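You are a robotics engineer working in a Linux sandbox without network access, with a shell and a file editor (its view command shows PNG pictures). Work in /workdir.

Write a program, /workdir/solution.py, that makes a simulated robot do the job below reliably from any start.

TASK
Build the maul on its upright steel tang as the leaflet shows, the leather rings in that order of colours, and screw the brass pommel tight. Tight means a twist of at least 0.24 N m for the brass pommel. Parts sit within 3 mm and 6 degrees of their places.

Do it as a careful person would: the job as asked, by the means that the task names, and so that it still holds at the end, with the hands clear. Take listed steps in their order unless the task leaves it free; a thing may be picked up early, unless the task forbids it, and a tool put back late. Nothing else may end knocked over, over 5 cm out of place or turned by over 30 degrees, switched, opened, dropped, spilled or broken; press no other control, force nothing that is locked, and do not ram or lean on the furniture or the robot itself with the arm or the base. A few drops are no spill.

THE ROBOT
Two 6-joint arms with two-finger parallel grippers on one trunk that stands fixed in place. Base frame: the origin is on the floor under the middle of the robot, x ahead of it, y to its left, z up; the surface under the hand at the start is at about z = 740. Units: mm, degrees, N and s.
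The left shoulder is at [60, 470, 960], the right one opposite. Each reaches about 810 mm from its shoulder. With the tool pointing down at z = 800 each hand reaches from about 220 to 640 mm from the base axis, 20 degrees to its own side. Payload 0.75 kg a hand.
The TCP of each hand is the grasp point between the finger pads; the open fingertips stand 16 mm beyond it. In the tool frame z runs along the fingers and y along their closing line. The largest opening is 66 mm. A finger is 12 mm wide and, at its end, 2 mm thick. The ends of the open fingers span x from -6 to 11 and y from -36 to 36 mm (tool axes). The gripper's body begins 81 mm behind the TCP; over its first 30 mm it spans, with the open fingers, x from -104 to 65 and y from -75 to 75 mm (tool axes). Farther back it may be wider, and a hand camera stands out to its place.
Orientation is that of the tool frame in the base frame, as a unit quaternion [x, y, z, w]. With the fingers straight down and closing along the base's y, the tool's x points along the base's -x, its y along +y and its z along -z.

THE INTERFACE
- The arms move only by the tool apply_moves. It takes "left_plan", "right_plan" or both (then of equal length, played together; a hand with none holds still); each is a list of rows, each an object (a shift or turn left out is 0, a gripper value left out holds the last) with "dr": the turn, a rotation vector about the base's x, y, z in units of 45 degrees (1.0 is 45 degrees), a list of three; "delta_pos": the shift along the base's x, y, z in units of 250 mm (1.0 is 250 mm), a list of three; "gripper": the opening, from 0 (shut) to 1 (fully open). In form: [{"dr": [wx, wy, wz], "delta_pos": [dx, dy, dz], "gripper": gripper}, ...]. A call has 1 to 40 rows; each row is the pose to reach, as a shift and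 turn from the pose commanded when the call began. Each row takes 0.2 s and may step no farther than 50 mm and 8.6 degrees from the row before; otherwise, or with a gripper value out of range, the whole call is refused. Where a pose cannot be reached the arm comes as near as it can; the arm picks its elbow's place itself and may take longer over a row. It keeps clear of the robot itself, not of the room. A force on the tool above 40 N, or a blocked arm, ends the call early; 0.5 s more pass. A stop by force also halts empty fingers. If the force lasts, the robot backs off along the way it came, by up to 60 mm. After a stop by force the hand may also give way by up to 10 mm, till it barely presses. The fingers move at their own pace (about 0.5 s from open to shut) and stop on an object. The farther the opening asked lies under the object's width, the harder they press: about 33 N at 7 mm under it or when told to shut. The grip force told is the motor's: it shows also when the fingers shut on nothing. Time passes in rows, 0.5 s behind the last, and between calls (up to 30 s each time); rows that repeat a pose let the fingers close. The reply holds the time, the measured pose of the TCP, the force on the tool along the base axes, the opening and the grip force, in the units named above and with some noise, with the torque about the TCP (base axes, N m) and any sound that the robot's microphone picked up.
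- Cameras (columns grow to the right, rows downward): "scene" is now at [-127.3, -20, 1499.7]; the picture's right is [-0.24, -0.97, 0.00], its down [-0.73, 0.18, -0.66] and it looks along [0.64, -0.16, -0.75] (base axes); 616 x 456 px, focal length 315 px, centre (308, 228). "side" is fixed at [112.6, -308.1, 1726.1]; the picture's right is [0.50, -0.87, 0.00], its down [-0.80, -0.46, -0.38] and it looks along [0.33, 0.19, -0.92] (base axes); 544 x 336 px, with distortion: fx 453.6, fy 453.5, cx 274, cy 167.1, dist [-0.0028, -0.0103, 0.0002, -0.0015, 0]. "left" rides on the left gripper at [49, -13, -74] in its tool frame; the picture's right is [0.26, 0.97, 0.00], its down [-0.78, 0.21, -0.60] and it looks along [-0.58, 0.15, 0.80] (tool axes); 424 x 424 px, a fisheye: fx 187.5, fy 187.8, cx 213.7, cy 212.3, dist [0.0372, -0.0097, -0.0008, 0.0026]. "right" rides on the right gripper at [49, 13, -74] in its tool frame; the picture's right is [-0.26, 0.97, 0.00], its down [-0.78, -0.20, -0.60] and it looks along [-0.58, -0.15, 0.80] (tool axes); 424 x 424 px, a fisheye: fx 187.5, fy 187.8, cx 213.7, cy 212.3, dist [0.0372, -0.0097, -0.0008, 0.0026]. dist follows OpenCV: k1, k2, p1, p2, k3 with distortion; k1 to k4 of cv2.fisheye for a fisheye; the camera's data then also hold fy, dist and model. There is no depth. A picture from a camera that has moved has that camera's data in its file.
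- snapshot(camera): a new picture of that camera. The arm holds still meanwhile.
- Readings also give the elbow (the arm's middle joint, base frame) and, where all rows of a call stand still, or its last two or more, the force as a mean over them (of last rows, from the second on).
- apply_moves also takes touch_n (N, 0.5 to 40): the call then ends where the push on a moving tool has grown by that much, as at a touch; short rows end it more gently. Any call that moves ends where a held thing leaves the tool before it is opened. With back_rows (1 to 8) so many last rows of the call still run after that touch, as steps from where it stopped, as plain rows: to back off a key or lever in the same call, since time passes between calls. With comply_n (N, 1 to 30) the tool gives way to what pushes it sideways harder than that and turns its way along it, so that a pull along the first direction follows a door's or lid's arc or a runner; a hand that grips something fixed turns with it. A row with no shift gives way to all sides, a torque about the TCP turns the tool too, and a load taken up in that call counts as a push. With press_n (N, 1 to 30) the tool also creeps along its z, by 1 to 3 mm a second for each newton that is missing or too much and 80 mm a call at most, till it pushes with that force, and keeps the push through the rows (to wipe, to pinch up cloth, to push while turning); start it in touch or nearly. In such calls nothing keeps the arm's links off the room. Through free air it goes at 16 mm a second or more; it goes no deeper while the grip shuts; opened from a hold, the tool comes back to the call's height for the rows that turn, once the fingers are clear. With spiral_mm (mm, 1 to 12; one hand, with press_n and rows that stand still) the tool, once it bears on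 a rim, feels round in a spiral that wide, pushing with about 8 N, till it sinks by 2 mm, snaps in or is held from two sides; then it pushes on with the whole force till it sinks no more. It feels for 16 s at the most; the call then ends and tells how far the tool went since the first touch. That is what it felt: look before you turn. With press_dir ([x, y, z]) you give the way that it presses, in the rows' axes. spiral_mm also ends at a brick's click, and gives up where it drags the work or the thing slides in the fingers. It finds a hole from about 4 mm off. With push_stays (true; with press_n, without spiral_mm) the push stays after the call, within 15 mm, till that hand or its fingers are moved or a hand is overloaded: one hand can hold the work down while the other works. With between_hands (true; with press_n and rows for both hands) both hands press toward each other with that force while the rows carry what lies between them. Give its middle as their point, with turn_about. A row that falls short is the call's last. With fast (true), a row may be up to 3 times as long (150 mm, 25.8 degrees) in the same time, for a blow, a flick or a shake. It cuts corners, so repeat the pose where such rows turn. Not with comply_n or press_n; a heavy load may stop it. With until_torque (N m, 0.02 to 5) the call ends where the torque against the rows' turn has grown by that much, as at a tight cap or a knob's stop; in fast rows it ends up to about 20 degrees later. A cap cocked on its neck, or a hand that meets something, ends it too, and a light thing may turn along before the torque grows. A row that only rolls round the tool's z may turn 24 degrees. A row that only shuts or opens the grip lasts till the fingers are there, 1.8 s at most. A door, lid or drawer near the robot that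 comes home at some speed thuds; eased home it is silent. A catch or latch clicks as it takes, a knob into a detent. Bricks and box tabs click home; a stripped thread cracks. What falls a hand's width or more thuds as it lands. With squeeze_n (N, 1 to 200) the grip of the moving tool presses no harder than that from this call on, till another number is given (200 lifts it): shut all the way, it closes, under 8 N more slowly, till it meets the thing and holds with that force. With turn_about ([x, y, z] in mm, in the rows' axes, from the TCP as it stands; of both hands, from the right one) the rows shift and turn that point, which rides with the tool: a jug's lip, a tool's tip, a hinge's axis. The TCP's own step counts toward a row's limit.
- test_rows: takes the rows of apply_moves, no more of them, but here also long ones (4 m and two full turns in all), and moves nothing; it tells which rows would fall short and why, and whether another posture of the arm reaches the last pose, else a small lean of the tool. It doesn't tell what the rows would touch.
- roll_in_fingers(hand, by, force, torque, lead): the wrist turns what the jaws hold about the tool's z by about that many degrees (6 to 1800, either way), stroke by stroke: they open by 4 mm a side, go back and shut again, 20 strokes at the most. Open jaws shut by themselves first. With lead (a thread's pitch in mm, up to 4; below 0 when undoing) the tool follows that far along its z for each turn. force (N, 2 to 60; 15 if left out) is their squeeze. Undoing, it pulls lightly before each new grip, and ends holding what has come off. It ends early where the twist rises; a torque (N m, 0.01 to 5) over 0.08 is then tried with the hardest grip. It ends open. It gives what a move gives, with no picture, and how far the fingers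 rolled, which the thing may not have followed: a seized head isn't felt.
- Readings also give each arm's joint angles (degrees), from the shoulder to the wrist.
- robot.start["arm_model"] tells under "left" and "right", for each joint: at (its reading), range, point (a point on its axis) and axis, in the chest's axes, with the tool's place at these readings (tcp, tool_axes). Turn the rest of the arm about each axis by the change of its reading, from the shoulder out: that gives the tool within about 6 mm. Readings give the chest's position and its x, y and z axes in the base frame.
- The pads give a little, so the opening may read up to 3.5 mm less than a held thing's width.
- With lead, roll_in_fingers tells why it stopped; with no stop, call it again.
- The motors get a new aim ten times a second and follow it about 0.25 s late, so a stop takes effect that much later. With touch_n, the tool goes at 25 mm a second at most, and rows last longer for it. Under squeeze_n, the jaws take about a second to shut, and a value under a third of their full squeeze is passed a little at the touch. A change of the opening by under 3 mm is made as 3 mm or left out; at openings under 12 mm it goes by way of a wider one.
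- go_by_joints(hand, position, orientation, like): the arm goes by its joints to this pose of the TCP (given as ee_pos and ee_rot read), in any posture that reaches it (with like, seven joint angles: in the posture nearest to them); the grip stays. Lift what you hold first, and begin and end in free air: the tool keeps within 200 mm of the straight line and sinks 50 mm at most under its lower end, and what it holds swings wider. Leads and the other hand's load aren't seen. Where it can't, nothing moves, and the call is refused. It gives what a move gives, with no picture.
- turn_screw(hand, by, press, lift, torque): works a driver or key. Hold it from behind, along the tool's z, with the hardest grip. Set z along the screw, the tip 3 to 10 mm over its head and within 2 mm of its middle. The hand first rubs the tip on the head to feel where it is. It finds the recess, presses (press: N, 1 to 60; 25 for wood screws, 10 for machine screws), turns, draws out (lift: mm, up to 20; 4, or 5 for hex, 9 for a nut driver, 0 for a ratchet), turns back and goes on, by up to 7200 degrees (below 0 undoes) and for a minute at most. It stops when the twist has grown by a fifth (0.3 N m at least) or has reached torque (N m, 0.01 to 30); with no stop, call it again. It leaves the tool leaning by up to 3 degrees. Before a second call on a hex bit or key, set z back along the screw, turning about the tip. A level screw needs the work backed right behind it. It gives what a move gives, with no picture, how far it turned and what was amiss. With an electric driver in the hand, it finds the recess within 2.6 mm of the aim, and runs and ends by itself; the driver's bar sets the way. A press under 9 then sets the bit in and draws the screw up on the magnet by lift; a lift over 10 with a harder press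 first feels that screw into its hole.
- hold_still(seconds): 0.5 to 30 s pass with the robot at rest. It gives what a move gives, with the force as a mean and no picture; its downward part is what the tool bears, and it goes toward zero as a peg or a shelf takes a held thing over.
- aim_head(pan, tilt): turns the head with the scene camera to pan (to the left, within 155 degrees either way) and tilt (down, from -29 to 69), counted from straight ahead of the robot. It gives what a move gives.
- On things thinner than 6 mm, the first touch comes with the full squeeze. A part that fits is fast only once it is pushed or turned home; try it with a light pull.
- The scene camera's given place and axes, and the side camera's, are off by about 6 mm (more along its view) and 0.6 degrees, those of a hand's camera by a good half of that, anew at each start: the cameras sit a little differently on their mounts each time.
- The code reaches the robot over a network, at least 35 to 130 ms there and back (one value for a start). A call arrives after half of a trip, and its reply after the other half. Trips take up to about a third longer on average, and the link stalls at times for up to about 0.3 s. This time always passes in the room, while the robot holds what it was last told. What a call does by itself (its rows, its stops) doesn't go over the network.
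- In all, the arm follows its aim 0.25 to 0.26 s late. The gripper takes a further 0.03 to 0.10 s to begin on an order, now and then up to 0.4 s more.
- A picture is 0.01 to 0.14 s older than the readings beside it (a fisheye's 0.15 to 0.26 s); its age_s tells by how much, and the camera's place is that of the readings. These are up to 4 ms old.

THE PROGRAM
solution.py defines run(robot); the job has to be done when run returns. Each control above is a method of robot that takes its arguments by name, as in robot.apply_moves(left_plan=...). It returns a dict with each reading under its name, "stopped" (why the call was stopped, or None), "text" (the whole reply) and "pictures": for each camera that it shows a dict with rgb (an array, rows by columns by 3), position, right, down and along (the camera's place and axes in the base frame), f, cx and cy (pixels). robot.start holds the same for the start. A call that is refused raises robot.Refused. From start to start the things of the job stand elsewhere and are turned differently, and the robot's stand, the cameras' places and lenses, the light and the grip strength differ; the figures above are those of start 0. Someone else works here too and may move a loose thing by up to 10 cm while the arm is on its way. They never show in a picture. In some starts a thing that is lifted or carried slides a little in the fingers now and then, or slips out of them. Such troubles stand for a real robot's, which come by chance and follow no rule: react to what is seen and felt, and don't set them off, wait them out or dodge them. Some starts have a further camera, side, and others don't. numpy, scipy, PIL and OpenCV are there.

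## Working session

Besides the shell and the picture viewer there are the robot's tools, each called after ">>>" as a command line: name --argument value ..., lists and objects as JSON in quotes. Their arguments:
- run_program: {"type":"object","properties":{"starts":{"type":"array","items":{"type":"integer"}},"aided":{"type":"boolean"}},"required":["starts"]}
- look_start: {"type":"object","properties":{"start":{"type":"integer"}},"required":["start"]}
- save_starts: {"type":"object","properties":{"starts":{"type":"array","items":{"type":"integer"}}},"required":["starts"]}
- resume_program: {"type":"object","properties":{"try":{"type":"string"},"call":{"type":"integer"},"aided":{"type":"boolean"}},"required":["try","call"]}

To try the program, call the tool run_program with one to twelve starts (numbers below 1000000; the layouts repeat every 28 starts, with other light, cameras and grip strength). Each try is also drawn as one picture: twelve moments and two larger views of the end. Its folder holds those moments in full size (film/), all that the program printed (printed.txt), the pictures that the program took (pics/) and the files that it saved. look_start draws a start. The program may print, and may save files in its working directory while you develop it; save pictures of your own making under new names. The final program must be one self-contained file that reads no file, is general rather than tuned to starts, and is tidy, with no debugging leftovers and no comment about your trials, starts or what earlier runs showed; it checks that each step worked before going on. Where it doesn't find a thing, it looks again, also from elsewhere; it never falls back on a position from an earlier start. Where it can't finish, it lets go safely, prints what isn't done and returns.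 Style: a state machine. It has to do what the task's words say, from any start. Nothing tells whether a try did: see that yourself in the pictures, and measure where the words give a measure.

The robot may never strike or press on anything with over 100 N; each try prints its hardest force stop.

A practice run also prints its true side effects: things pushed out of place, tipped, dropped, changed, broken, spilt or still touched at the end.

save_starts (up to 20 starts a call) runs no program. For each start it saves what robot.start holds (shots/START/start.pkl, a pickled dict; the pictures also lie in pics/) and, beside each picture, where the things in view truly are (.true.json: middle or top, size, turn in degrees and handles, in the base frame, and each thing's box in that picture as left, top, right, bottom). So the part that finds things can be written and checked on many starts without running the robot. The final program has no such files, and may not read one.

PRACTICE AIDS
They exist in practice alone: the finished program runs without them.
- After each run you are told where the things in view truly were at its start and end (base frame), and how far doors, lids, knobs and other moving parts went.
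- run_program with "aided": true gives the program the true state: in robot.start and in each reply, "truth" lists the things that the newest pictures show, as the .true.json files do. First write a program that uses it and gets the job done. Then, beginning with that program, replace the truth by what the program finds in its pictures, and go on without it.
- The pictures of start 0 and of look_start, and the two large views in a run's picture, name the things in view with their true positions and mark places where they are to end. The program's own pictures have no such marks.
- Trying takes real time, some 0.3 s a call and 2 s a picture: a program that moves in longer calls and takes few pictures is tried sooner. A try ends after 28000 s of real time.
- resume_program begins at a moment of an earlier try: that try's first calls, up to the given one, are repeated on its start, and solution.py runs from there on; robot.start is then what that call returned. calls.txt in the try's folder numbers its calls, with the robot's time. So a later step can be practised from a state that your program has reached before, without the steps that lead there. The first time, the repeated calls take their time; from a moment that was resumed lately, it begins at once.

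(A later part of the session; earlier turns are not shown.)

View /workdir/v/a.png

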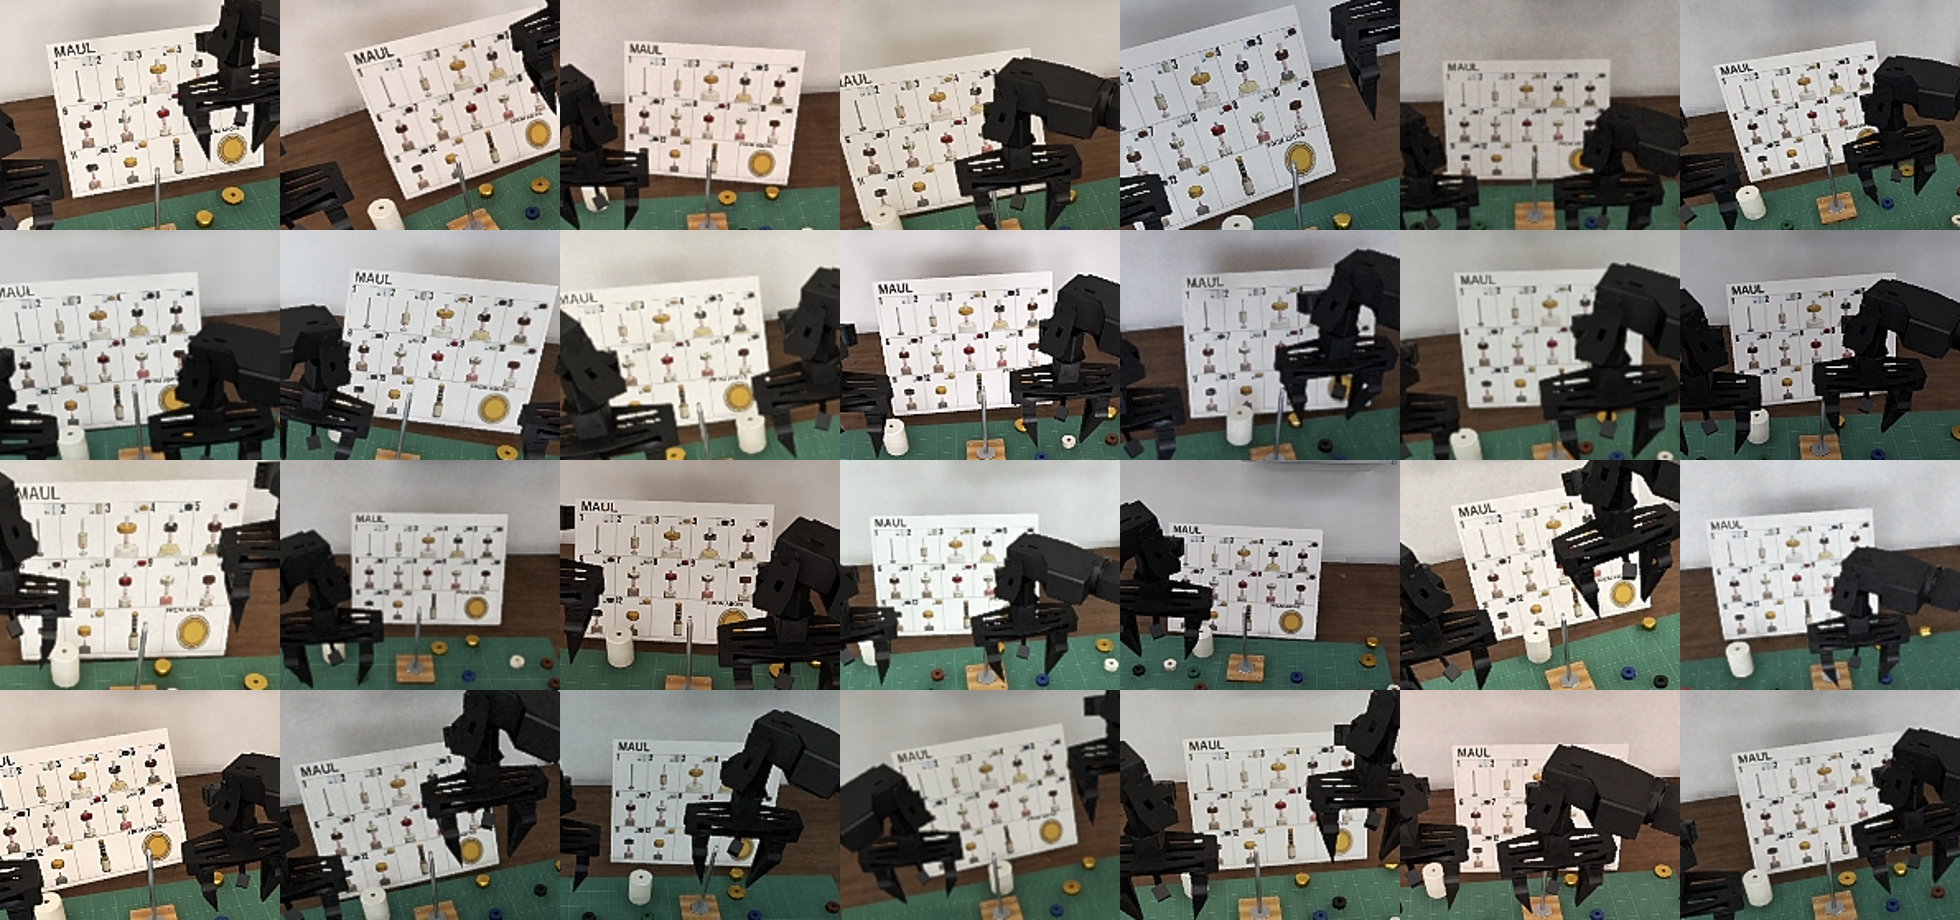

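```bash
cd /workdir; cat > /tmp/l.py <<'E'
import json,glob,pickle,numpy as np,cv2
W=np.full((6*270,5*380,3),255,np.uint8)
for s in range(28):
    th={(t['name'],tuple(t['centre'])):t for f in glob.glob(f'shots/{s}/pics/*.true.json') for t in json.load(open(f))['things']}
    im=np.full((270,380,3),255,np.uint8)
    k=1/3
    P=lambda x,y:(int((-y+500)*k),int((800-x)*k))
    far=0; mind=1e9; md=None
    L=[(n,c,t) for (n,c),t in th.items() if n not in('maul board','maul leaflet')]
    for n,c,t in L:
        col={'maul head':(0,0,0),'brass collar':(0,140,255),'brass pommel':(0,220,220),'maul tang':(0,0,255),'leather grip ring':(30,60,140),'spare grip ring':(0,160,0)}.get(n)
        cv2.circle(im,P(c[0],c[1]),int(t['size'][0]/2*k),col,-1)
        if n=='maul tang': cv2.rectangle(im,P(c[0]-35-155,c[1]-370),P(c[0]-35+155,c[1]+370),(0,0,0)); tg=c
        else: far=max(far,min(np.hypot(c[0]-60,c[1]+470),np.hypot(c[0]-60,c[1]-470)))
        for n2,c2,t2 in L:
            if c2!=c:
                d=np.hypot(c[0]-c2[0],c[1]-c2[1])-t['size'][0]/2-t2['size'][0]/2
                if d<mind: mind=d; md=(n,n2)
    for y in (470,-470):
        cv2.circle(im,P(60,y),int(573*k),(255,0,0)); cv2.circle(im,P(60,y),int(740*k),(255,200,0))
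    txt=f'{s} R{np.hypot(tg[0]-60,tg[1]+470):.0f} L{np.hypot(tg[0]-60,tg[1]-470):.0f} far{far:.0f}'
    print(txt,'gap',round(mind),md,'minx',min(c[0]-tg[0]+190 for n,c,t in L), 'near', round(min(min(np.hypot(c[0]-60,c[1]+470),np.hypot(c[0]-60,c[1]-470)) for n,c,t in L)), set(t['tilt'] for n,c,t in L))
    cv2.putText(im,txt,(5,15),0,0.5,(0,0,0))
    W[(s//5)*270:(s//5+1)*270,(s%5)*380:(s%5+1)*380]=im
cv2.imwrite('v/b.png',W)
E
python3 /tmp/l.py
```

```text
0 R500 L765 far625 gap 26 ('leather grip ring', 'spare grip ring') minx 7.0 near 264 {0}
1 R516 L834 far677 gap 25 ('leather grip ring', 'leather grip ring') minx 17.0 near 283 {0}
2 R640 L746 far690 gap 46 ('leather grip ring', 'maul tang') minx 8.0 near 369 {0}
3 R640 L746 far665 gap 40 ('leather grip ring', 'leather grip ring') minx -6.0 near 389 {0, 42}
4 R516 L834 far607 gap 29 ('maul head', 'spare grip ring') minx 1.0 near 267 {0}
5 R710 L746 far698 gap 30 ('leather grip ring', 'leather grip ring') minx 13.0 near 424 {0}
6 R640 L746 far657 gap 32 ('brass pommel', 'spare grip ring') minx -7.0 near 386 {0, 38}
7 R710 L746 far704 gap 21 ('maul head', 'spare grip ring') minx -6.0 near 475 {0, 40}
8 R706 L676 far664 gap 23 ('leather grip ring', 'leather grip ring') minx 9.0 near 424 {0}
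9 R672 L710 far731 gap 22 ('leather grip ring', 'spare grip ring') minx 25.0 near 446 {0}
10 R672 L710 far688 gap 45 ('leather grip ring', 'leather grip ring') minx 34.0 near 392 {0}
11 R516 L834 far625 gap 22 ('leather grip ring', 'spare grip ring') minx 37.0 near 304 {0}
12 R640 L746 far661 gap 36 ('leather grip ring', 'maul tang') minx -6.0 near 362 {0, 41}
13 R570 L752 far688 gap 42 ('maul head', 'spare grip ring') minx 17.0 near 318 {0}
14 R531 L723 far676 gap 32 ('leather grip ring', 'leather grip ring') minx -14.0 near 303 {0, 26, 45, 46}
15 R640 L746 far663 gap 35 ('leather grip ring', 'leather grip ring') minx -6.0 near 459 {0, 42, 44}
16 R706 L676 far673 gap 18 ('leather grip ring', 'spare grip ring') minx -7.0 near 444 {0, 37}
17 R640 L746 far695 gap 22 ('leather grip ring', 'spare grip ring') minx 1.0 near 424 {0}
18 R776 L684 far700 gap 27 ('leather grip ring', 'spare grip ring') minx 1.0 near 466 {0}
19 R500 L765 far610 gap 28 ('leather grip ring', 'leather grip ring') minx 13.0 near 298 {0}
20 R640 L746 far665 gap 24 ('leather grip ring', 'leather grip ring') minx -7.0 near 399 {0, 35, 43, 39}
21 R640 L746 far651 gap 53 ('maul head', 'spare grip ring') minx 2.0 near 435 {0, 24}
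22 R570 L752 far689 gap 33 ('maul head', 'spare grip ring') minx -16.0 near 318 {0, 90, 42}
23 R516 L834 far634 gap 23 ('brass collar', 'brass pommel') minx 1.0 near 296 {0}
24 R564 L682 far619 gap 25 ('leather grip ring', 'leather grip ring') minx -6.0 near 263 {0, 40}
25 R635 L675 far655 gap 29 ('leather grip ring', 'spare grip ring') minx 7.0 near 358 {0, 31}
26 R570 L752 far653 gap 33 ('leather grip ring', 'leather grip ring') minx -6.0 near 313 {0, 42, 44}
27 R640 L746 far706 gap 41 ('leather grip ring', 'leather grip ring') minx -5.0 near 383 {0, 47}
```

View /workdir/v/b.png

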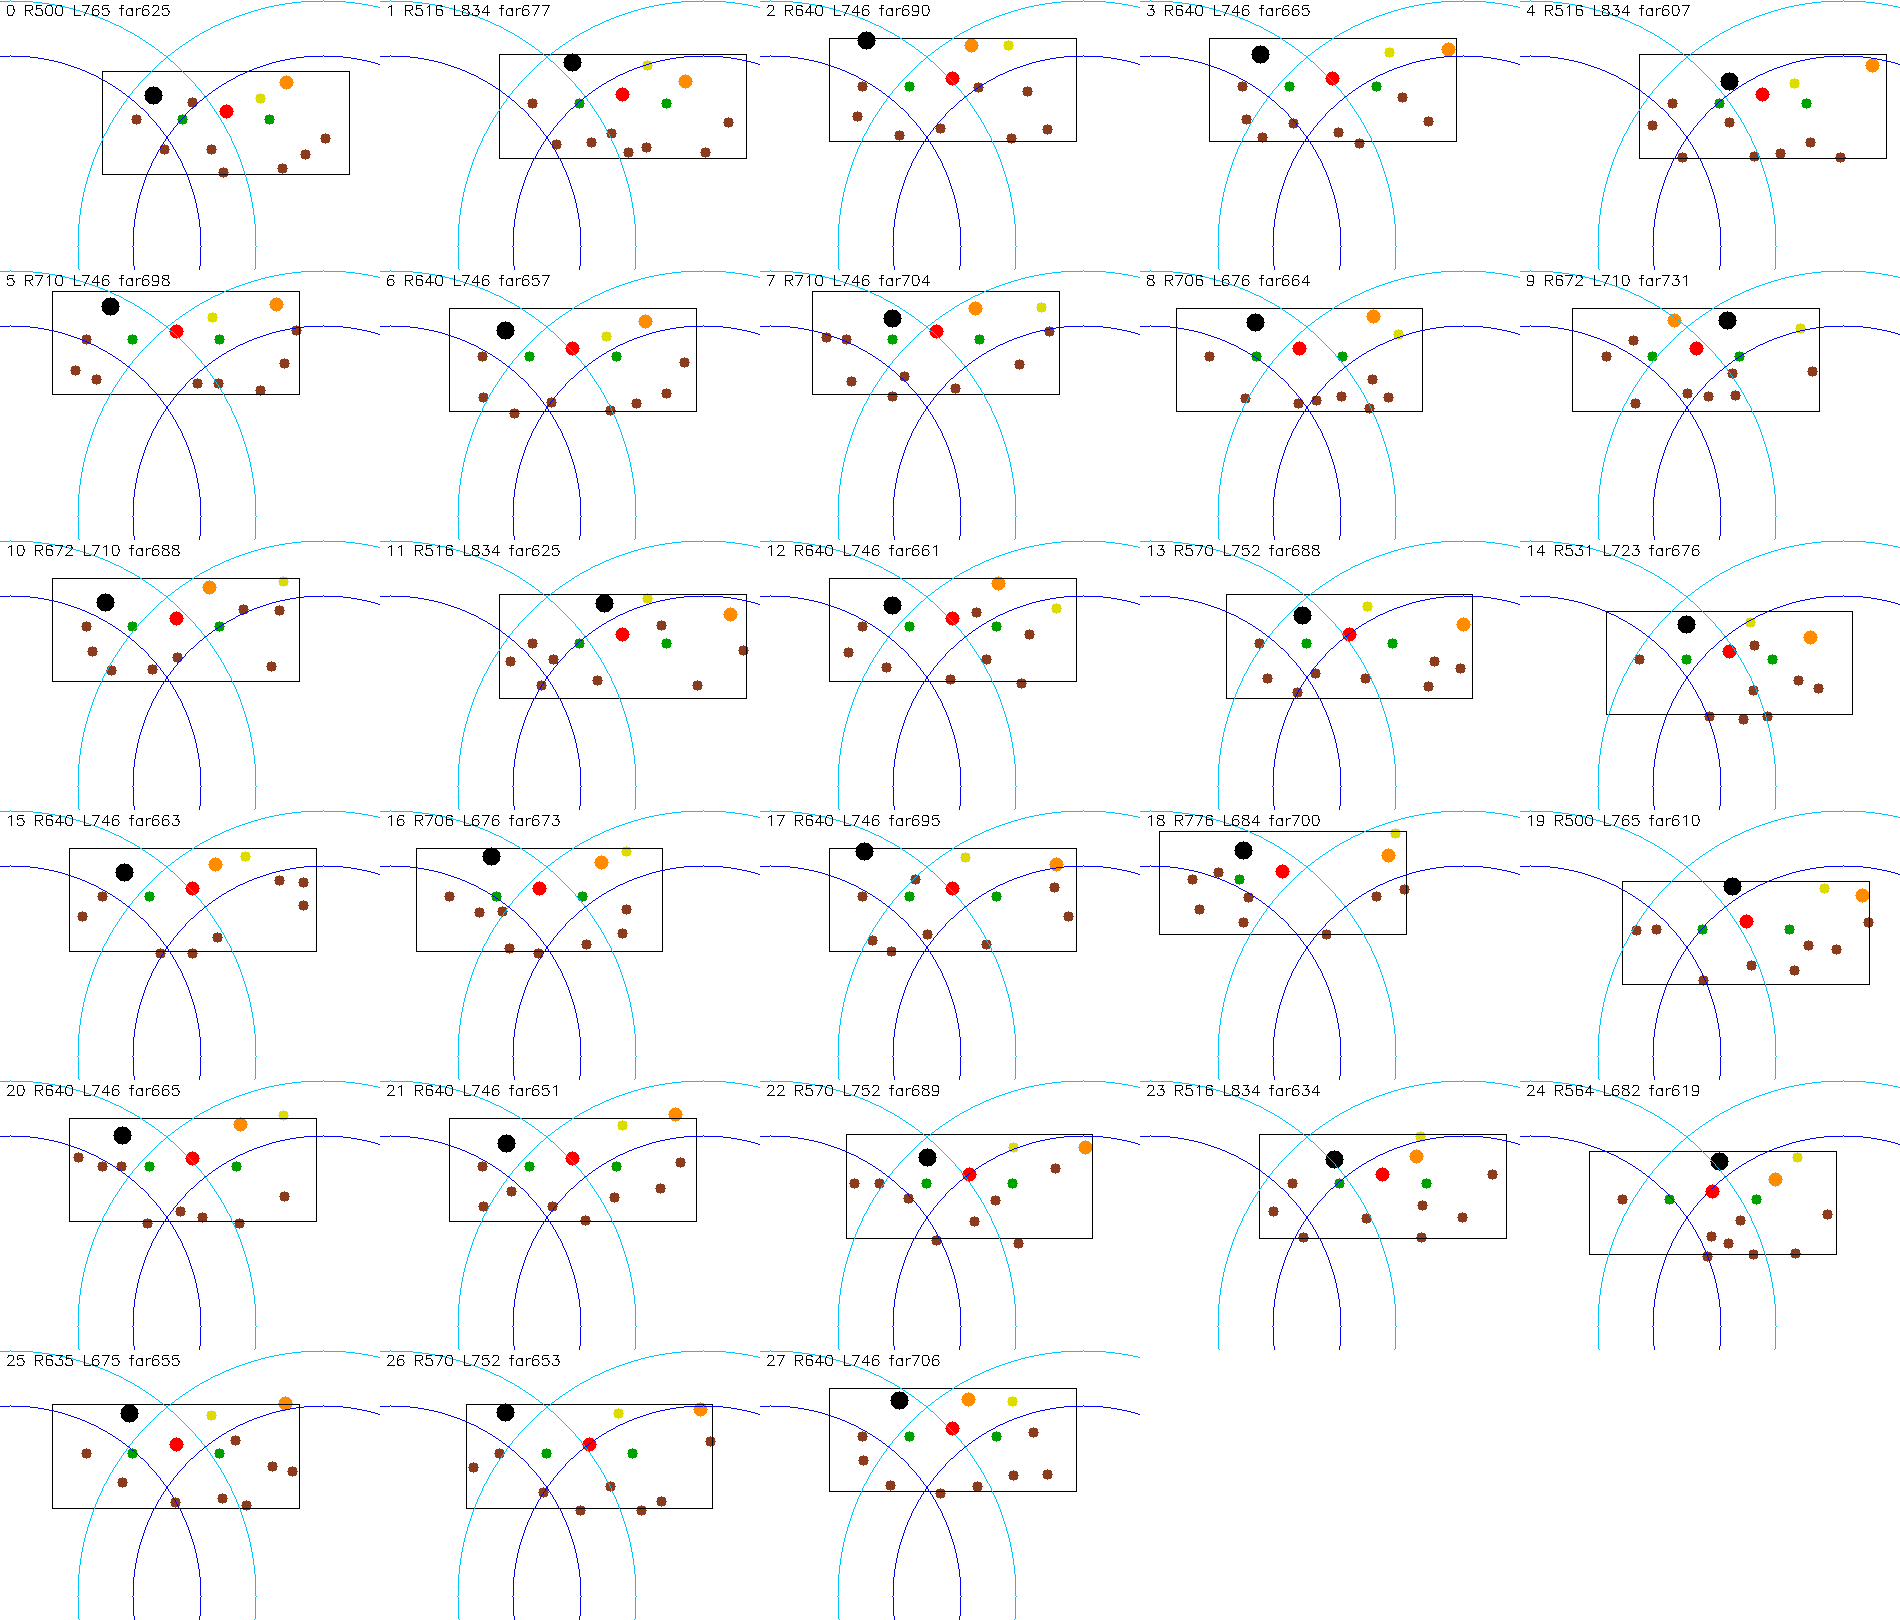

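```bash
cd /workdir; cat > /tmp/l.py <<'E'
import json,glob,pickle,numpy as np,cv2
for s in range(28):
    th={(t['name'],tuple(t['centre'])):t for f in glob.glob(f'shots/{s}/pics/*.true.json') for t in json.load(open(f))['things']}
    L=[(n,c,t) for (n,c),t in th.items() if n not in('maul board','maul leaflet')]
    tg=[c for n,c,t in L if n=='maul tang'][0]
    D=lambda c:(round(np.hypot(c[0]-60,c[1]+470)),round(np.hypot(c[0]-60,c[1]-470)))
    print(s,'tang',tg[:2],D(tg),'head',[D(c) for n,c,t in L if n=='maul head'],'pom',[D(c) for n,c,t in L if 'pommel' in n], 'col',[D(c) for n,c,t in L if 'collar' in n],'rings',sorted(D(c) for n,c,t in L if 'leather' in n and D(c)[0]>680))
    for n,c,t in L:
        if t['tilt'] or t['foot_top_z'][0]!=752: print('      ',n,(c[0]-tg[0]+35,c[1]-tg[1],c[2]),'tilt',t['tilt'],t['yaw'],t['size'],t['foot_top_z'],D(c))
E
python3 /tmp/l.py
```

```text
0 tang (466.0, -178.0) (500, 765) head [(681, 625)] pom [(482, 873)] col [(506, 966)] rings []
1 tang (516.0, -228.0) (516, 834) head [(677, 778)] pom [(568, 944)] col [(499, 1016)] rings []
2 tang (566.0, -78.0) (640, 746) head [(898, 682)] pom [(645, 937)] col [(690, 854)] rings [(782, 470), (818, 556)]
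3 tang (566.0, -78.0) (640, 746) head [(838, 665)] pom [(623, 923)] col [(594, 1073)] rings [(687, 469), (754, 480), (818, 556)]
       leather grip ring (-161.0, -81.0, 755.0) tilt 42 -32.0 [32.0, 32.0, 12.0] [736.0, 773.0] (439, 701)
4 tang (516.0, -228.0) (516, 834) head [(604, 777)] pom [(511, 933)] col [(550, 1162)] rings []
5 tang (616.0, -28.0) (710, 746) head [(898, 698)] pom [(685, 854)] col [(654, 1022)] rings [(796, 488), (864, 482), (888, 578)]
6 tang (566.0, -78.0) (640, 746) head [(816, 657)] pom [(613, 844)] col [(611, 963)] rings [(750, 456), (818, 556)]
       leather grip ring (-162.0, 176.0, 755.0) tilt 38 47.0 [32.0, 32.0, 12.0] [736.0, 773.0] (647, 484)
7 tang (616.0, -28.0) (710, 746) head [(827, 699)] pom [(642, 1028)] col [(704, 878)] rings [(682, 583), (806, 475), (888, 578), (940, 563)]
       leather grip ring (-161.0, 130.0, 755.0) tilt 40 -84.0 [32.0, 32.0, 12.0] [739.0, 771.0] (676, 515)
8 tang (566.0, 22.0) (706, 676) head [(855, 664)] pom [(580, 925)] col [(659, 901)] rings [(745, 456), (901, 513)]
9 tang (566.0, -28.0) (672, 710) head [(684, 834)] pom [(579, 988)] col [(779, 731)] rings [(712, 464), (821, 613), (859, 532)]
10 tang (566.0, -28.0) (672, 710) head [(856, 622)] pom [(627, 1026)] col [(688, 846)] rings [(726, 464), (803, 475), (859, 532)]
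11 tang (516.0, -228.0) (516, 834) head [(625, 845)] pom [(590, 958)] col [(523, 1144)] rings [(691, 521)]
12 tang (566.0, -78.0) (640, 746) head [(792, 656)] pom [(540, 1012)] col [(661, 917)] rings [(692, 499), (812, 468), (818, 556)]
       leather grip ring (-161.0, -205.0, 755.0) tilt 41 -8.0 [32.0, 32.0, 12.0] [739.0, 771.0] (362, 814)
13 tang (516.0, -128.0) (570, 752) head [(707, 688)] pom [(612, 846)] col [(488, 1059)] rings [(749, 542)]
14 tang (466.0, -128.0) (531, 723) head [(679, 676)] pom [(567, 826)] col [(460, 954)] rings [(721, 503)]
       leather grip ring (-160.0, -114.0, 755.0) tilt 46 43.0 [32.0, 32.0, 12.0] [735.0, 775.0] (311, 743)
       leather grip ring (-169.0, -43.0, 752.0) tilt 26 -25.0 [32.0, 32.0, 12.0] [737.0, 766.0] (361, 672)
       leather grip ring (-160.0, 59.0, 756.0) tilt 45 -123.0 [32.0, 32.0, 12.0] [735.0, 776.0] (453, 579)
15 tang (566.0, -78.0) (640, 746) head [(814, 652)] pom [(644, 927)] col [(663, 845)] rings [(818, 556), (837, 475)]
       leather grip ring (-161.0, 2.0, 755.0) tilt 44 -76.0 [32.0, 32.0, 12.0] [736.0, 773.0] (501, 628)
       leather grip ring (-161.0, 96.0, 754.0) tilt 42 150.0 [32.0, 32.0, 12.0] [736.0, 773.0] (578, 548)
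16 tang (566.0, 22.0) (706, 676) head [(876, 673)] pom [(658, 939)] col [(658, 860)] rings [(743, 551), (800, 509), (901, 513)]
       leather grip ring (-162.0, 2.0, 754.0) tilt 37 3.0 [32.0, 32.0, 12.0] [740.0, 769.0] (583, 543)
17 tang (566.0, -78.0) (640, 746) head [(901, 679)] pom [(695, 839)] col [(583, 1034)] rings [(722, 466), (734, 687), (818, 556)]
18 tang (616.0, 72.0) (776, 684) head [(905, 678)] pom [(700, 994)] col [(643, 936)] rings [(774, 489), (804, 561), (908, 466), (921, 590), (970, 546)]
19 tang (466.0, -178.0) (500, 765) head [(610, 795)] pom [(509, 1019)] col [(486, 1109)] rings [(729, 496)]
20 tang (566.0, -78.0) (640, 746) head [(832, 665)] pom [(646, 1038)] col [(655, 920)] rings [(774, 586), (818, 556), (894, 547)]
       leather grip ring (-162.0, -140.0, 754.0) tilt 39 -100.0 [32.0, 32.0, 12.0] [738.0, 771.0] (399, 754)
       leather grip ring (-161.0, 137.0, 755.0) tilt 43 -74.0 [32.0, 32.0, 12.0] [736.0, 773.0] (613, 515)
       brass pommel (164.0, -273.0, 759.0) tilt 35 93.0 [35.0, 35.0, 22.0] [739.0, 779.0] (646, 1038)
21 tang (566.0, -78.0) (640, 746) head [(806, 651)] pom [(650, 921)] col [(642, 1066)] rings [(705, 545), (754, 457), (818, 556)]
       brass collar (165.0, -308.0, 753.0) tilt 24 -136.0 [44.0, 44.0, 10.0] [736.0, 770.0] (642, 1066)
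22 tang (516.0, -128.0) (570, 752) head [(689, 693)] pom [(578, 908)] col [(537, 1087)] rings [(749, 542), (811, 498)]
       leather grip ring (-171.0, -146.0, 755.0) tilt 90 93.0 [32.0, 32.0, 12.0] [734.0, 776.0] (318, 785)
       leather grip ring (-161.0, 100.0, 754.0) tilt 42 150.0 [32.0, 32.0, 12.0] [736.0, 773.0] (513, 562)
23 tang (516.0, -228.0) (516, 834) head [(634, 748)] pom [(585, 993)] col [(529, 949)] rings []
24 tang (466.0, -78.0) (564, 682) head [(619, 753)] pom [(527, 951)] col [(488, 858)] rings [(764, 472)]
       leather grip ring (-161.0, 15.0, 755.0) tilt 40 80.0 [32.0, 32.0, 12.0] [738.0, 772.0] (458, 573)
25 tang (516.0, -28.0) (635, 675) head [(800, 655)] pom [(640, 812)] col [(590, 1010)] rings [(692, 481), (832, 488)]
       brass collar (158.0, -329.0, 756.0) tilt 31 -88.0 [44.0, 44.0, 10.0] [740.0, 772.0] (590, 1010)
26 tang (516.0, -128.0) (570, 752) head [(812, 653)] pom [(605, 878)] col [(563, 1088)] rings [(749, 542), (792, 462)]
       leather grip ring (-161.0, -155.0, 755.0) tilt 44 -109.0 [32.0, 32.0, 12.0] [736.0, 774.0] (320, 797)
       leather grip ring (-161.0, 27.0, 754.0) tilt 42 -151.0 [32.0, 32.0, 12.0] [736.0, 773.0] (451, 627)
27 tang (566.0, -78.0) (640, 746) head [(808, 706)] pom [(624, 933)] col [(686, 840)] rings [(775, 495), (818, 556)]
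       leather grip ring (-160.0, 37.0, 756.0) tilt 47 162.0 [32.0, 32.0, 12.0] [738.0, 774.0] (530, 598)
```

```bash
cd /workdir; cat > cam0.py <<'E'
import numpy as np
from scipy.spatial.transform import Rotation as Rot
def project(p,Pc):
    Pc=np.asarray(Pc,float)
    if p.get('model')=='fisheye':
        r=np.hypot(Pc[...,0],Pc[...,1]); th=np.arctan2(r,Pc[...,2]); k=p['dist']; t2=th*th
        d=th*(1+t2*(k[0]+t2*(k[1]+t2*(k[2]+t2*k[3]))))/np.maximum(r,1e-9)
        return np.stack([p['cx']+p['f']*d*Pc[...,0],p['cy']+p['fy']*d*Pc[...,1]],-1)
    x=Pc[...,0]/Pc[...,2]; y=Pc[...,1]/Pc[...,2]
    if 'dist' in p:
        k1,k2,p1,p2,k3=p['dist']; r2=x*x+y*y; g=1+r2*(k1+r2*(k2+r2*k3))
        x,y=x*g+2*p1*x*y+p2*(r2+2*x*x), y*g+p1*(r2+2*y*y)+2*p2*x*y
    return np.stack([p['cx']+p['f']*x,p['cy']+p.get('fy',p['f'])*y],-1)
def axes(p): return np.array([p['right'],p['down'],p['along']])
E
cat > /tmp/e.py <<'E'
import json,glob,pickle,numpy as np,sys
sys.path.insert(0,'/workdir')
from cam0 import *
from scipy.optimize import least_squares
np.set_printoptions(precision=1,suppress=True,linewidth=200)
for s in range(28):
    st=pickle.load(open(f'shots/{s}/start.pkl','rb'))
    for c in ('left','right','scene'):
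        p=st['pictures'][c]
        th=[t for t in json.load(open(f'shots/{s}/pics/000_{c}.true.json'))['things'] if ('ring' in t['name'] or 'brass' in t['name']) and min(t['box'])>2 and max(t['box'])<421]
        if len(th)<5: continue
        X=np.array([t['centre'] for t in th]); U=np.array([[(t['box'][0]+t['box'][2])/2,(t['box'][1]+t['box'][3])/2] for t in th])
        piv=np.array(st[c+'_ee_pos']) if c!='scene' else p['position']
        def res(x):
            R=Rot.from_rotvec(x[:3],degrees=True).as_matrix()
            pos=piv+x[3:]+R@(p['position']-piv); A=axes(p)@R.T
            return np.r_[(project(p,(X-pos)@A.T)-U).ravel(),x[3:]*0.03]
        r=least_squares(res,np.zeros(6))
        print(s,c,len(th),'rot',r.x[:3],'shift',r.x[3:],'rms',round(np.sqrt(np.mean(r.fun**2)),2),'f',p['f'], 'mount',(Rot.from_quat(st[c+'_ee_rot']).inv().apply(p['position']-piv) if c!='scene' else p['position']), p['rgb'].shape)
E
python3 /tmp/e.py
```

```text
Traceback (most recent call last):
  File "/tmp/e.py", line 10, in <module>
    th=[t for t in json.load(open(f'shots/{s}/pics/000_{c}.true.json'))['things'] if ('ring' in t['name'] or 'brass' in t['name']) and min(t['box'])>2 and max(t['box'])<421]
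                                                                                                                                           ~^^^^^^^
KeyError: 'box'
```

```bash
cd /workdir; sed -i "s/if ('ring' in/if 'box' in t and ('ring' in/" /tmp/e.py; python3 /tmp/e.py
```

```text
0 left 7 rot [1.2 0.4 0.4] shift [2.1 4.2 3.7] rms 0.28 f 187.5 mount [ 49.5 -13.  -73.7] (424, 424, 3)
0 right 12 rot [0.3 0.4 0.4] shift [-4.3 -0.8 -0.5] rms 0.27 f 187.5 mount [ 49.   13.4 -73.6] (424, 424, 3)
0 scene 12 rot [ 0.2  0.3 -0.7] shift [-2.  -0.5 10.2] rms 0.16 f 314.7 mount [-127.3  -20.  1499.7] (456, 616, 3)
1 left 9 rot [-1.2  2.6 -1.1] shift [-5.7  5.9  5. ] rms 0.26 f 187.5 mount [ 47.9 -13.1 -73.8] (424, 424, 3)
1 right 12 rot [-0.7  0.3  0.4] shift [ 1.  -1.  -2.7] rms 0.23 f 187.5 mount [ 48.3  12.8 -73.5] (424, 424, 3)
1 scene 12 rot [-0.2 -0.2  0.1] shift [-3.9  2.1  3.3] rms 0.16 f 275.1 mount [-146.4  -38.9 1487. ] (456, 616, 3)
2 left 8 rot [ 2.1 -1.3 -0.5] shift [-4.5 -0.  -0.2] rms 0.19 f 187.5 mount [ 47.9 -12.  -73.6] (424, 424, 3)
2 scene 11 rot [ 0.3 -0.6  0.7] shift [-0.9  0.5 -2.8] rms 0.18 f 264.8 mount [-131.5   -7.2 1491.3] (456, 616, 3)
3 left 7 rot [-2.3  2.   2.3] shift [-4.8  3.3  3.5] rms 0.18 f 187.5 mount [ 47.7 -12.8 -73.1] (424, 424, 3)
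3 right 8 rot [ 4.6 -0.1 -0. ] shift [-6.6  8.3  2.1] rms 0.5 f 187.5 mount [ 48.3  12.6 -73.6] (424, 424, 3)
3 scene 12 rot [ 0.3 -1.3  0.2] shift [  1.7  -5.  -14.5] rms 0.43 f 292.9 mount [-129.   -22.9 1498.4] (456, 616, 3)
4 left 9 rot [-2.8  0.9 -1.5] shift [2.9 2.2 1.6] rms 0.78 f 187.5 mount [ 49.7 -12.3 -73.4] (424, 424, 3)
4 right 12 rot [-0.7 -1.5 -0.5] shift [-2.4  3.7  5.3] rms 0.43 f 187.5 mount [ 48.6  13.8 -73.6] (424, 424, 3)
4 scene 12 rot [ 0.2 -0.4  0.3] shift [-0.5 -8.5 -8.7] rms 0.18 f 318.4 mount [-141.4  -28.1 1486.3] (456, 616, 3)
5 left 8 rot [-1.3  4.1  6.1] shift [1.4 5.1 1.9] rms 0.23 f 187.5 mount [ 47.9 -13.5 -73.5] (424, 424, 3)
5 right 9 rot [-1.   1.8 -1.5] shift [ 4.5  3.4 13.3] rms 0.53 f 187.5 mount [ 48.9  12.3 -73.9] (424, 424, 3)
5 scene 10 rot [ 0.5 -0.6 -0.2] shift [ 0.5 -7.1 -7.6] rms 0.18 f 270.0 mount [-118.4   -2.7 1510.7] (456, 616, 3)
6 left 9 rot [-0.9 -0.7  2.3] shift [-5.8  1.1 -2.4] rms 0.53 f 187.5 mount [ 49.5 -12.4 -73.7] (424, 424, 3)
6 right 9 rot [-0.7  0.2  0.6] shift [ 2.1 -2.8 -2.8] rms 0.58 f 187.5 mount [ 48.6  13.2 -73.7] (424, 424, 3)
6 scene 11 rot [ 0.1 -0.  -0.1] shift [ 4.  -3.  -7.4] rms 0.15 f 233.1 mount [-131.6  -23.6 1495.2] (456, 616, 3)
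7 left 7 rot [ 4.4 -6.5 -3. ] shift [-1.6  1.  -2.7] rms 0.26 f 187.5 mount [ 47.7 -13.5 -73.6] (424, 424, 3)
7 right 9 rot [-1.8 -2.3 -2.6] shift [-2.1  1.5 -2.7] rms 0.58 f 187.5 mount [ 48.1  12.6 -73.6] (424, 424, 3)
7 scene 10 rot [0.  0.2 0.1] shift [-7.6 -6.1  6.8] rms 0.26 f 316.4 mount [-126.   -12.6 1499.4] (456, 616, 3)
8 left 9 rot [ 3.6 -0.3 -0.4] shift [9.1 6.7 1.2] rms 0.15 f 187.5 mount [ 48.4 -11.9 -73.8] (424, 424, 3)
8 right 10 rot [0.  1.7 6.3] shift [-0.8 -5.8  3.4] rms 0.31 f 187.5 mount [ 48.1  13.  -73.5] (424, 424, 3)
8 scene 7 rot [-0.1 -0.5  0.7] shift [-5.3  5.1  4.6] rms 0.12 f 295.0 mount [-130.7   17.2 1494.2] (456, 616, 3)
9 left 8 rot [-1.6  2.8  0.3] shift [3.7 4.8 2.7] rms 0.63 f 187.5 mount [ 49.  -13.9 -73.5] (424, 424, 3)
9 right 8 rot [-0.1 -4.  -0.3] shift [-6.4  6.1 -4.4] rms 0.23 f 187.5 mount [ 49.   12.8 -73.5] (424, 424, 3)
9 scene 11 rot [-0.2 -1.   0.1] shift [ 1.  -4.8  0.9] rms 0.28 f 315.4 mount [-121.8  -24.4 1510.6] (456, 616, 3)
10 left 7 rot [-2.   0.8 -2.6] shift [-2.6 -0.6  5.7] rms 0.3 f 187.5 mount [ 48.1 -12.6 -73.6] (424, 424, 3)
10 right 9 rot [0.1 1.  0.3] shift [ 2.  -4.1  2. ] rms 0.3 f 187.5 mount [ 48.3  12.9 -73.5] (424, 424, 3)
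10 scene 12 rot [ 0.5 -0.4  0.6] shift [-6.5 -1.7  1.4] rms 0.49 f 255.1 mount [-134.    -6.6 1488.3] (456, 616, 3)
11 left 7 rot [-2.   1.4  2.5] shift [-4.8  4.9  2.7] rms 0.29 f 187.5 mount [ 47.9 -13.9 -73.5] (424, 424, 3)
11 right 10 rot [ 0.8 -1.7  1.3] shift [-7.8  6.8  5.9] rms 0.25 f 187.5 mount [ 48.6  12.5 -73.3] (424, 424, 3)
11 scene 10 rot [ 0.  0. -0.] shift [-15.5   1.8   7.5] rms 0.19 f 298.6 mount [-125.1  -15.6 1497.5] (456, 616, 3)
12 left 8 rot [ 3.1  0.6 -3.6] shift [15.7  1.5  4.1] rms 0.52 f 187.5 mount [ 48.5 -13.8 -73.8] (424, 424, 3)
12 right 10 rot [ 2.1 -0.1 -0.8] shift [3.3 5.3 4.2] rms 0.58 f 187.5 mount [ 48.5  12.6 -73.5] (424, 424, 3)
12 scene 12 rot [ 0.6 -0.2 -0.2] shift [-0.2  4.3 -1.6] rms 0.22 f 285.8 mount [-127.2  -15.6 1498.4] (456, 616, 3)
13 left 9 rot [-0.3  1.1 -0.6] shift [ 0.5 -4.1  7.5] rms 0.4 f 187.5 mount [ 49.1 -13.4 -73.8] (424, 424, 3)
13 right 10 rot [ 1.  -0.1  0.3] shift [-3.5 -0.3 -0.1] rms 0.52 f 187.5 mount [ 48.8  12.8 -73.7] (424, 424, 3)
13 scene 10 rot [-0.3 -0.  -0. ] shift [-6.9 -0.7  1.9] rms 0.16 f 260.6 mount [-123.8   -5.3 1501.4] (456, 616, 3)
14 left 10 rot [ 1.4  1.8 -1.9] shift [-12.1   6.5  13.6] rms 1.32 f 187.5 mount [ 48.8 -12.5 -72.4] (424, 424, 3)
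14 right 12 rot [-0.4 -0.3 -0.1] shift [-1.8  3.  -3.6] rms 0.27 f 187.5 mount [ 49.   13.4 -73.4] (424, 424, 3)
14 scene 11 rot [-0.3  0.6 -0.5] shift [-0.6  1.6 -7.3] rms 0.17 f 290.8 mount [-139.7   -3.3 1482.3] (456, 616, 3)
15 left 7 rot [-3.5  3.2  2.1] shift [-5.8 -0.9  7.9] rms 0.26 f 187.5 mount [ 48.1 -12.1 -74. ] (424, 424, 3)
15 scene 9 rot [ 0.2 -0.6 -0.4] shift [ -4.9  -1.4 -18.2] rms 0.23 f 245.7 mount [-119.4    0.3 1508.8] (456, 616, 3)
16 left 9 rot [-1.2  0.5 -3.3] shift [-3.5  1.3  2.2] rms 0.17 f 187.5 mount [ 48.9 -12.1 -73.9] (424, 424, 3)
16 right 8 rot [-4.3  1.4  1.8] shift [  7.  -12.2  -3.2] rms 0.19 f 187.5 mount [ 48.2  13.2 -73.4] (424, 424, 3)
16 scene 11 rot [0.1 0.2 0.2] shift [ 3.7  2.4 -4.4] rms 0.2 f 313.0 mount [-118.1    6.1 1511.7] (456, 616, 3)
17 left 10 rot [-1.9  1.2  1.7] shift [-9.  -3.5  1.9] rms 0.26 f 187.5 mount [ 47.9 -12.4 -73.8] (424, 424, 3)
17 right 7 rot [-0.8  2.3  3. ] shift [-4.  -3.1  1.9] rms 0.2 f 187.5 mount [ 48.4  13.1 -73.7] (424, 424, 3)
17 scene 11 rot [-0.4 -0.3  0.8] shift [-8.5 -6.3  2.6] rms 0.17 f 263.4 mount [-122.4  -13.4 1505.2] (456, 616, 3)
18 left 9 rot [ 1.3 -4.4  1.2] shift [-2.9 -3.6  4.2] rms 0.21 f 187.5 mount [ 49.6 -13.7 -73.4] (424, 424, 3)
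18 scene 11 rot [-0.6 -0.5  0. ] shift [-8.6  0.8  2.8] rms 0.22 f 250.8 mount [-118.2    4.6 1511.2] (456, 616, 3)
19 left 10 rot [-0.2 -3.5  2. ] shift [-15.6  -6.1  -5.3] rms 0.45 f 187.5 mount [ 47.9 -12.1 -73.8] (424, 424, 3)
19 right 10 rot [-1.9 -0.8  5.2] shift [ 0.1  3.8 -1.1] rms 0.16 f 187.5 mount [ 48.1  13.  -73.7] (424, 424, 3)
19 scene 12 rot [0.8 0.1 0.2] shift [-1.4 -7.9 -5.7] rms 0.17 f 261.5 mount [-135.   -27.3 1492.5] (456, 616, 3)
20 right 8 rot [-0.6  1.   0.1] shift [-0.5  5.3 -1.4] rms 0.52 f 187.5 mount [ 47.9  12.8 -74. ] (424, 424, 3)
20 scene 11 rot [ 0.4 -0.5  0.2] shift [-7.3  0.3  0.3] rms 0.2 f 256.4 mount [-125.4  -13.1 1500.2] (456, 616, 3)
21 left 7 rot [-2.2 -0.1  0.2] shift [-9.4 -5.   2.5] rms 0.2 f 187.5 mount [ 48.1 -12.3 -73.6] (424, 424, 3)
21 right 11 rot [-1.2 -3.3  2.4] shift [-6.3  6.3  0.9] rms 0.3 f 187.5 mount [ 48.4  13.1 -73.3] (424, 424, 3)
21 scene 11 rot [ 0.9 -0.2  0.1] shift [-3.3 -3.2 -3.7] rms 0.41 f 310.8 mount [-119.1  -17.4 1512.6] (456, 616, 3)
22 left 9 rot [-1.5  2.   1.2] shift [-9.   3.4  0.3] rms 0.43 f 187.5 mount [ 47.7 -13.2 -73.8] (424, 424, 3)
22 right 10 rot [1.1 0.4 0.5] shift [-2.3 -2.2 -3.6] rms 0.42 f 187.5 mount [ 48.3  12.6 -73.6] (424, 424, 3)
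22 scene 12 rot [-0.8 -0.3 -0.2] shift [2.1 4.9 1.1] rms 0.15 f 266.2 mount [-130.9  -23.1 1495.9] (456, 616, 3)
23 left 7 rot [ 1.4 -1.7 -2.7] shift [ 7.8 -2.6 -9. ] rms 0.34 f 187.5 mount [ 47.7 -12.3 -73.4] (424, 424, 3)
23 right 10 rot [ 2.   4.2 -6. ] shift [-2.3 -1.5  0.5] rms 0.41 f 187.5 mount [ 47.7  12.9 -73.4] (424, 424, 3)
23 scene 10 rot [-0.4 -0.5  0.1] shift [-2.   0.9 -7.4] rms 0.2 f 242.4 mount [-130.    -1.8 1492.7] (456, 616, 3)
24 left 10 rot [-0.7 -2.1 -2.2] shift [-4.9  4.3  0.1] rms 0.79 f 187.5 mount [ 48.  -11.9 -73.6] (424, 424, 3)
24 right 12 rot [ 2.1 -0.3  1.2] shift [-1.6  0.6  4.1] rms 0.2 f 187.5 mount [ 48.4  13.1 -73.7] (424, 424, 3)
24 scene 12 rot [-0.  -0.4  0.3] shift [-5.2  3.9  7.1] rms 0.23 f 242.6 mount [-133.2  -20.5 1492.2] (456, 616, 3)
25 left 8 rot [-0.9  0.4 -1. ] shift [-4.2 -0.7  4.5] rms 0.22 f 187.5 mount [ 47.8 -12.3 -73.9] (424, 424, 3)
25 right 11 rot [5.  1.5 3.4] shift [-8.4  1.4  1.8] rms 0.27 f 187.5 mount [ 48.4  12.8 -73.6] (424, 424, 3)
25 scene 12 rot [-0.4 -0.  -0.1] shift [-4.9 -0.1 -4.7] rms 0.23 f 270.9 mount [-125.2   -9.7 1500.1] (456, 616, 3)
26 left 8 rot [-4.1  2.9 -2.7] shift [-4.9  2.4  7.2] rms 0.25 f 187.5 mount [ 48.5 -13.5 -73.9] (424, 424, 3)
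26 right 9 rot [-1.3 -2.5  2.7] shift [ 2.  -3.5 -2.1] rms 0.28 f 187.5 mount [ 48.6  12.7 -73.7] (424, 424, 3)
26 scene 12 rot [ 0.  -0.1 -0.3] shift [ 4.5 -0.4  1.4] rms 0.15 f 245.3 mount [-130.8   -6.8 1492.1] (456, 616, 3)
27 left 8 rot [ 1.2  1.1 -0.5] shift [2.5 3.4 5.6] rms 0.25 f 187.5 mount [ 47.5 -12.9 -73.8] (424, 424, 3)
27 right 11 rot [-1.  -2.3  1.1] shift [-1.3 -2.3 -6. ] rms 0.79 f 187.5 mount [ 48.2  12.5 -73.2] (424, 424, 3)
27 scene 12 rot [0.5 0.1 0.1] shift [ 0.3 -5.1  2.3] rms 0.19 f 269.5 mount [-120.9  -23.3 1511.9] (456, 616, 3)
```

```bash
cd /workdir; cat > lib0.py <<'E'
import numpy as np, time, pickle
from scipy.spatial.transform import Rotation as Rot
np.set_printoptions(precision=1,suppress=True,linewidth=200)
DOWN = Rot.from_quat([0,1,0,0])
SH={'left':np.array([60,470,960.]),'right':np.array([60,-470,960.])}
LOG=[]
def snap(robot,cam,tag=''):
    r=robot.snapshot(camera=cam)
    LOG.append((tag,cam,r))
    return r
def dump(): pickle.dump(LOG,open('log.pkl','wb'))
class Arm:
    def __init__(s, robot, side):
        s.r=robot; s.side=side; s.last=robot.start
        s.p=np.array(robot.start[side+'_ee_pos']); s.R=Rot.from_quat(robot.start[side+'_ee_rot'])
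    def pos(s): return np.array(s.last[s.side+'_ee_pos'])
    def rot(s): return Rot.from_quat(s.last[s.side+'_ee_rot'])
    def rad(s,p): d=np.array(p)-SH[s.side]; return np.degrees(np.arctan2(d[1],d[0]))
    def move(s,p,R=None,g=None,step=35,astep=7,hold=1,**kw):
        R=s.R if R is None else R
        d=np.array(p,float)-s.p; w=(R*s.R.inv()).as_rotvec(degrees=True)
        n=int(max(1,np.ceil(np.linalg.norm(d)/step),np.ceil(np.linalg.norm(w)/astep)))
        rows=[]
        for i in list(range(1,n+1))+[n]*hold:
            row={'delta_pos':list(d*i/n/250),'dr':list(w*i/n/45)}
            if g is not None: row['gripper']=g
            rows.append(row)
        s.last=s.r.apply_moves(**{s.side+'_plan':rows},**kw)
        s.p=np.array(p,float); s.R=R
        print(s.side,'cmd',np.round(s.p,1),'err',s.pos()-s.p,'rot',np.round((s.rot()*R.inv()).as_rotvec(degrees=True),1),'F',s.last[s.side+'_force'],'T',s.last[s.side+'_wrist_torque'],'w',s.last[s.side+'_width'],s.last[s.side+'_finger_force'],'stop',s.last['stopped'],'t',s.last['time'],s.last[s.side+'_joint angles'])
        extra=[l for l in s.last['text'].split('\n') if not l.startswith(('left','right','time','chest','head'))]
        if extra: print('   >>',extra)
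        return s.last
def ori(yaw,tilt):
    return Rot.from_euler('z',yaw,degrees=True)*Rot.from_euler('y',-tilt,degrees=True)*DOWN
def hz(yaw): return np.array([np.cos(np.radians(yaw)),np.sin(np.radians(yaw)),0])
Z=np.array([0,0,1.])
E
cat lib0.py > solution.py; cat >> solution.py <<'E'
def run(robot):
    T={t['name']:t for t in robot.start['truth']}
    tang=np.array(T['maul tang']['centre']); tang[2]=953
    R=Arm(robot,'right'); L=Arm(robot,'left')
    L.move([330,480,1080],ori(-20,10))
    R.move([330,-480,1080],ori(20,10))
    robot.aim_head(pan=np.degrees(np.arctan2(tang[1],tang[0]+130)),tilt=45)
    snap(robot,'scene')
    y=R.rad(tang); e=hz(y); yl=L.rad(tang); el=hz(yl)
    R.move(tang-150*e+60*Z,ori(y,45)); snap(robot,'right')
    R.move(tang-60*e+45*Z,ori(y,45)); snap(robot,'right')
    R.move(tang+35*Z,ori(y,45)); snap(robot,'right')
    L.move(tang-170*el+60*Z,ori(yl,45)); snap(robot,'left')
    snap(robot,'scene'); snap(robot,'side')
    n=np.cross(Z,e)
    for d in (e,n,Z):
        for k in [1]*6+[-1]*12+[1]*6:
            R.move(R.p+k*d*1.0,hold=1)
    R.move(tang+20*e+35*Z,ori(y,45)); snap(robot,'right')
    R.move(tang-30*e+40*Z,ori(y,20)); snap(robot,'right')
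    for a in (0,20,45):
        R.move(np.array([400,-330,950]),ori(R.rad([400,-330,900]),a)); snap(robot,'right')
        R.move(np.array([400,-330,820]),ori(R.rad([400,-330,900]),a)); snap(robot,'right')
    snap(robot,'scene'); snap(robot,'left')
    dump()
E
```

```text
(no output)
```

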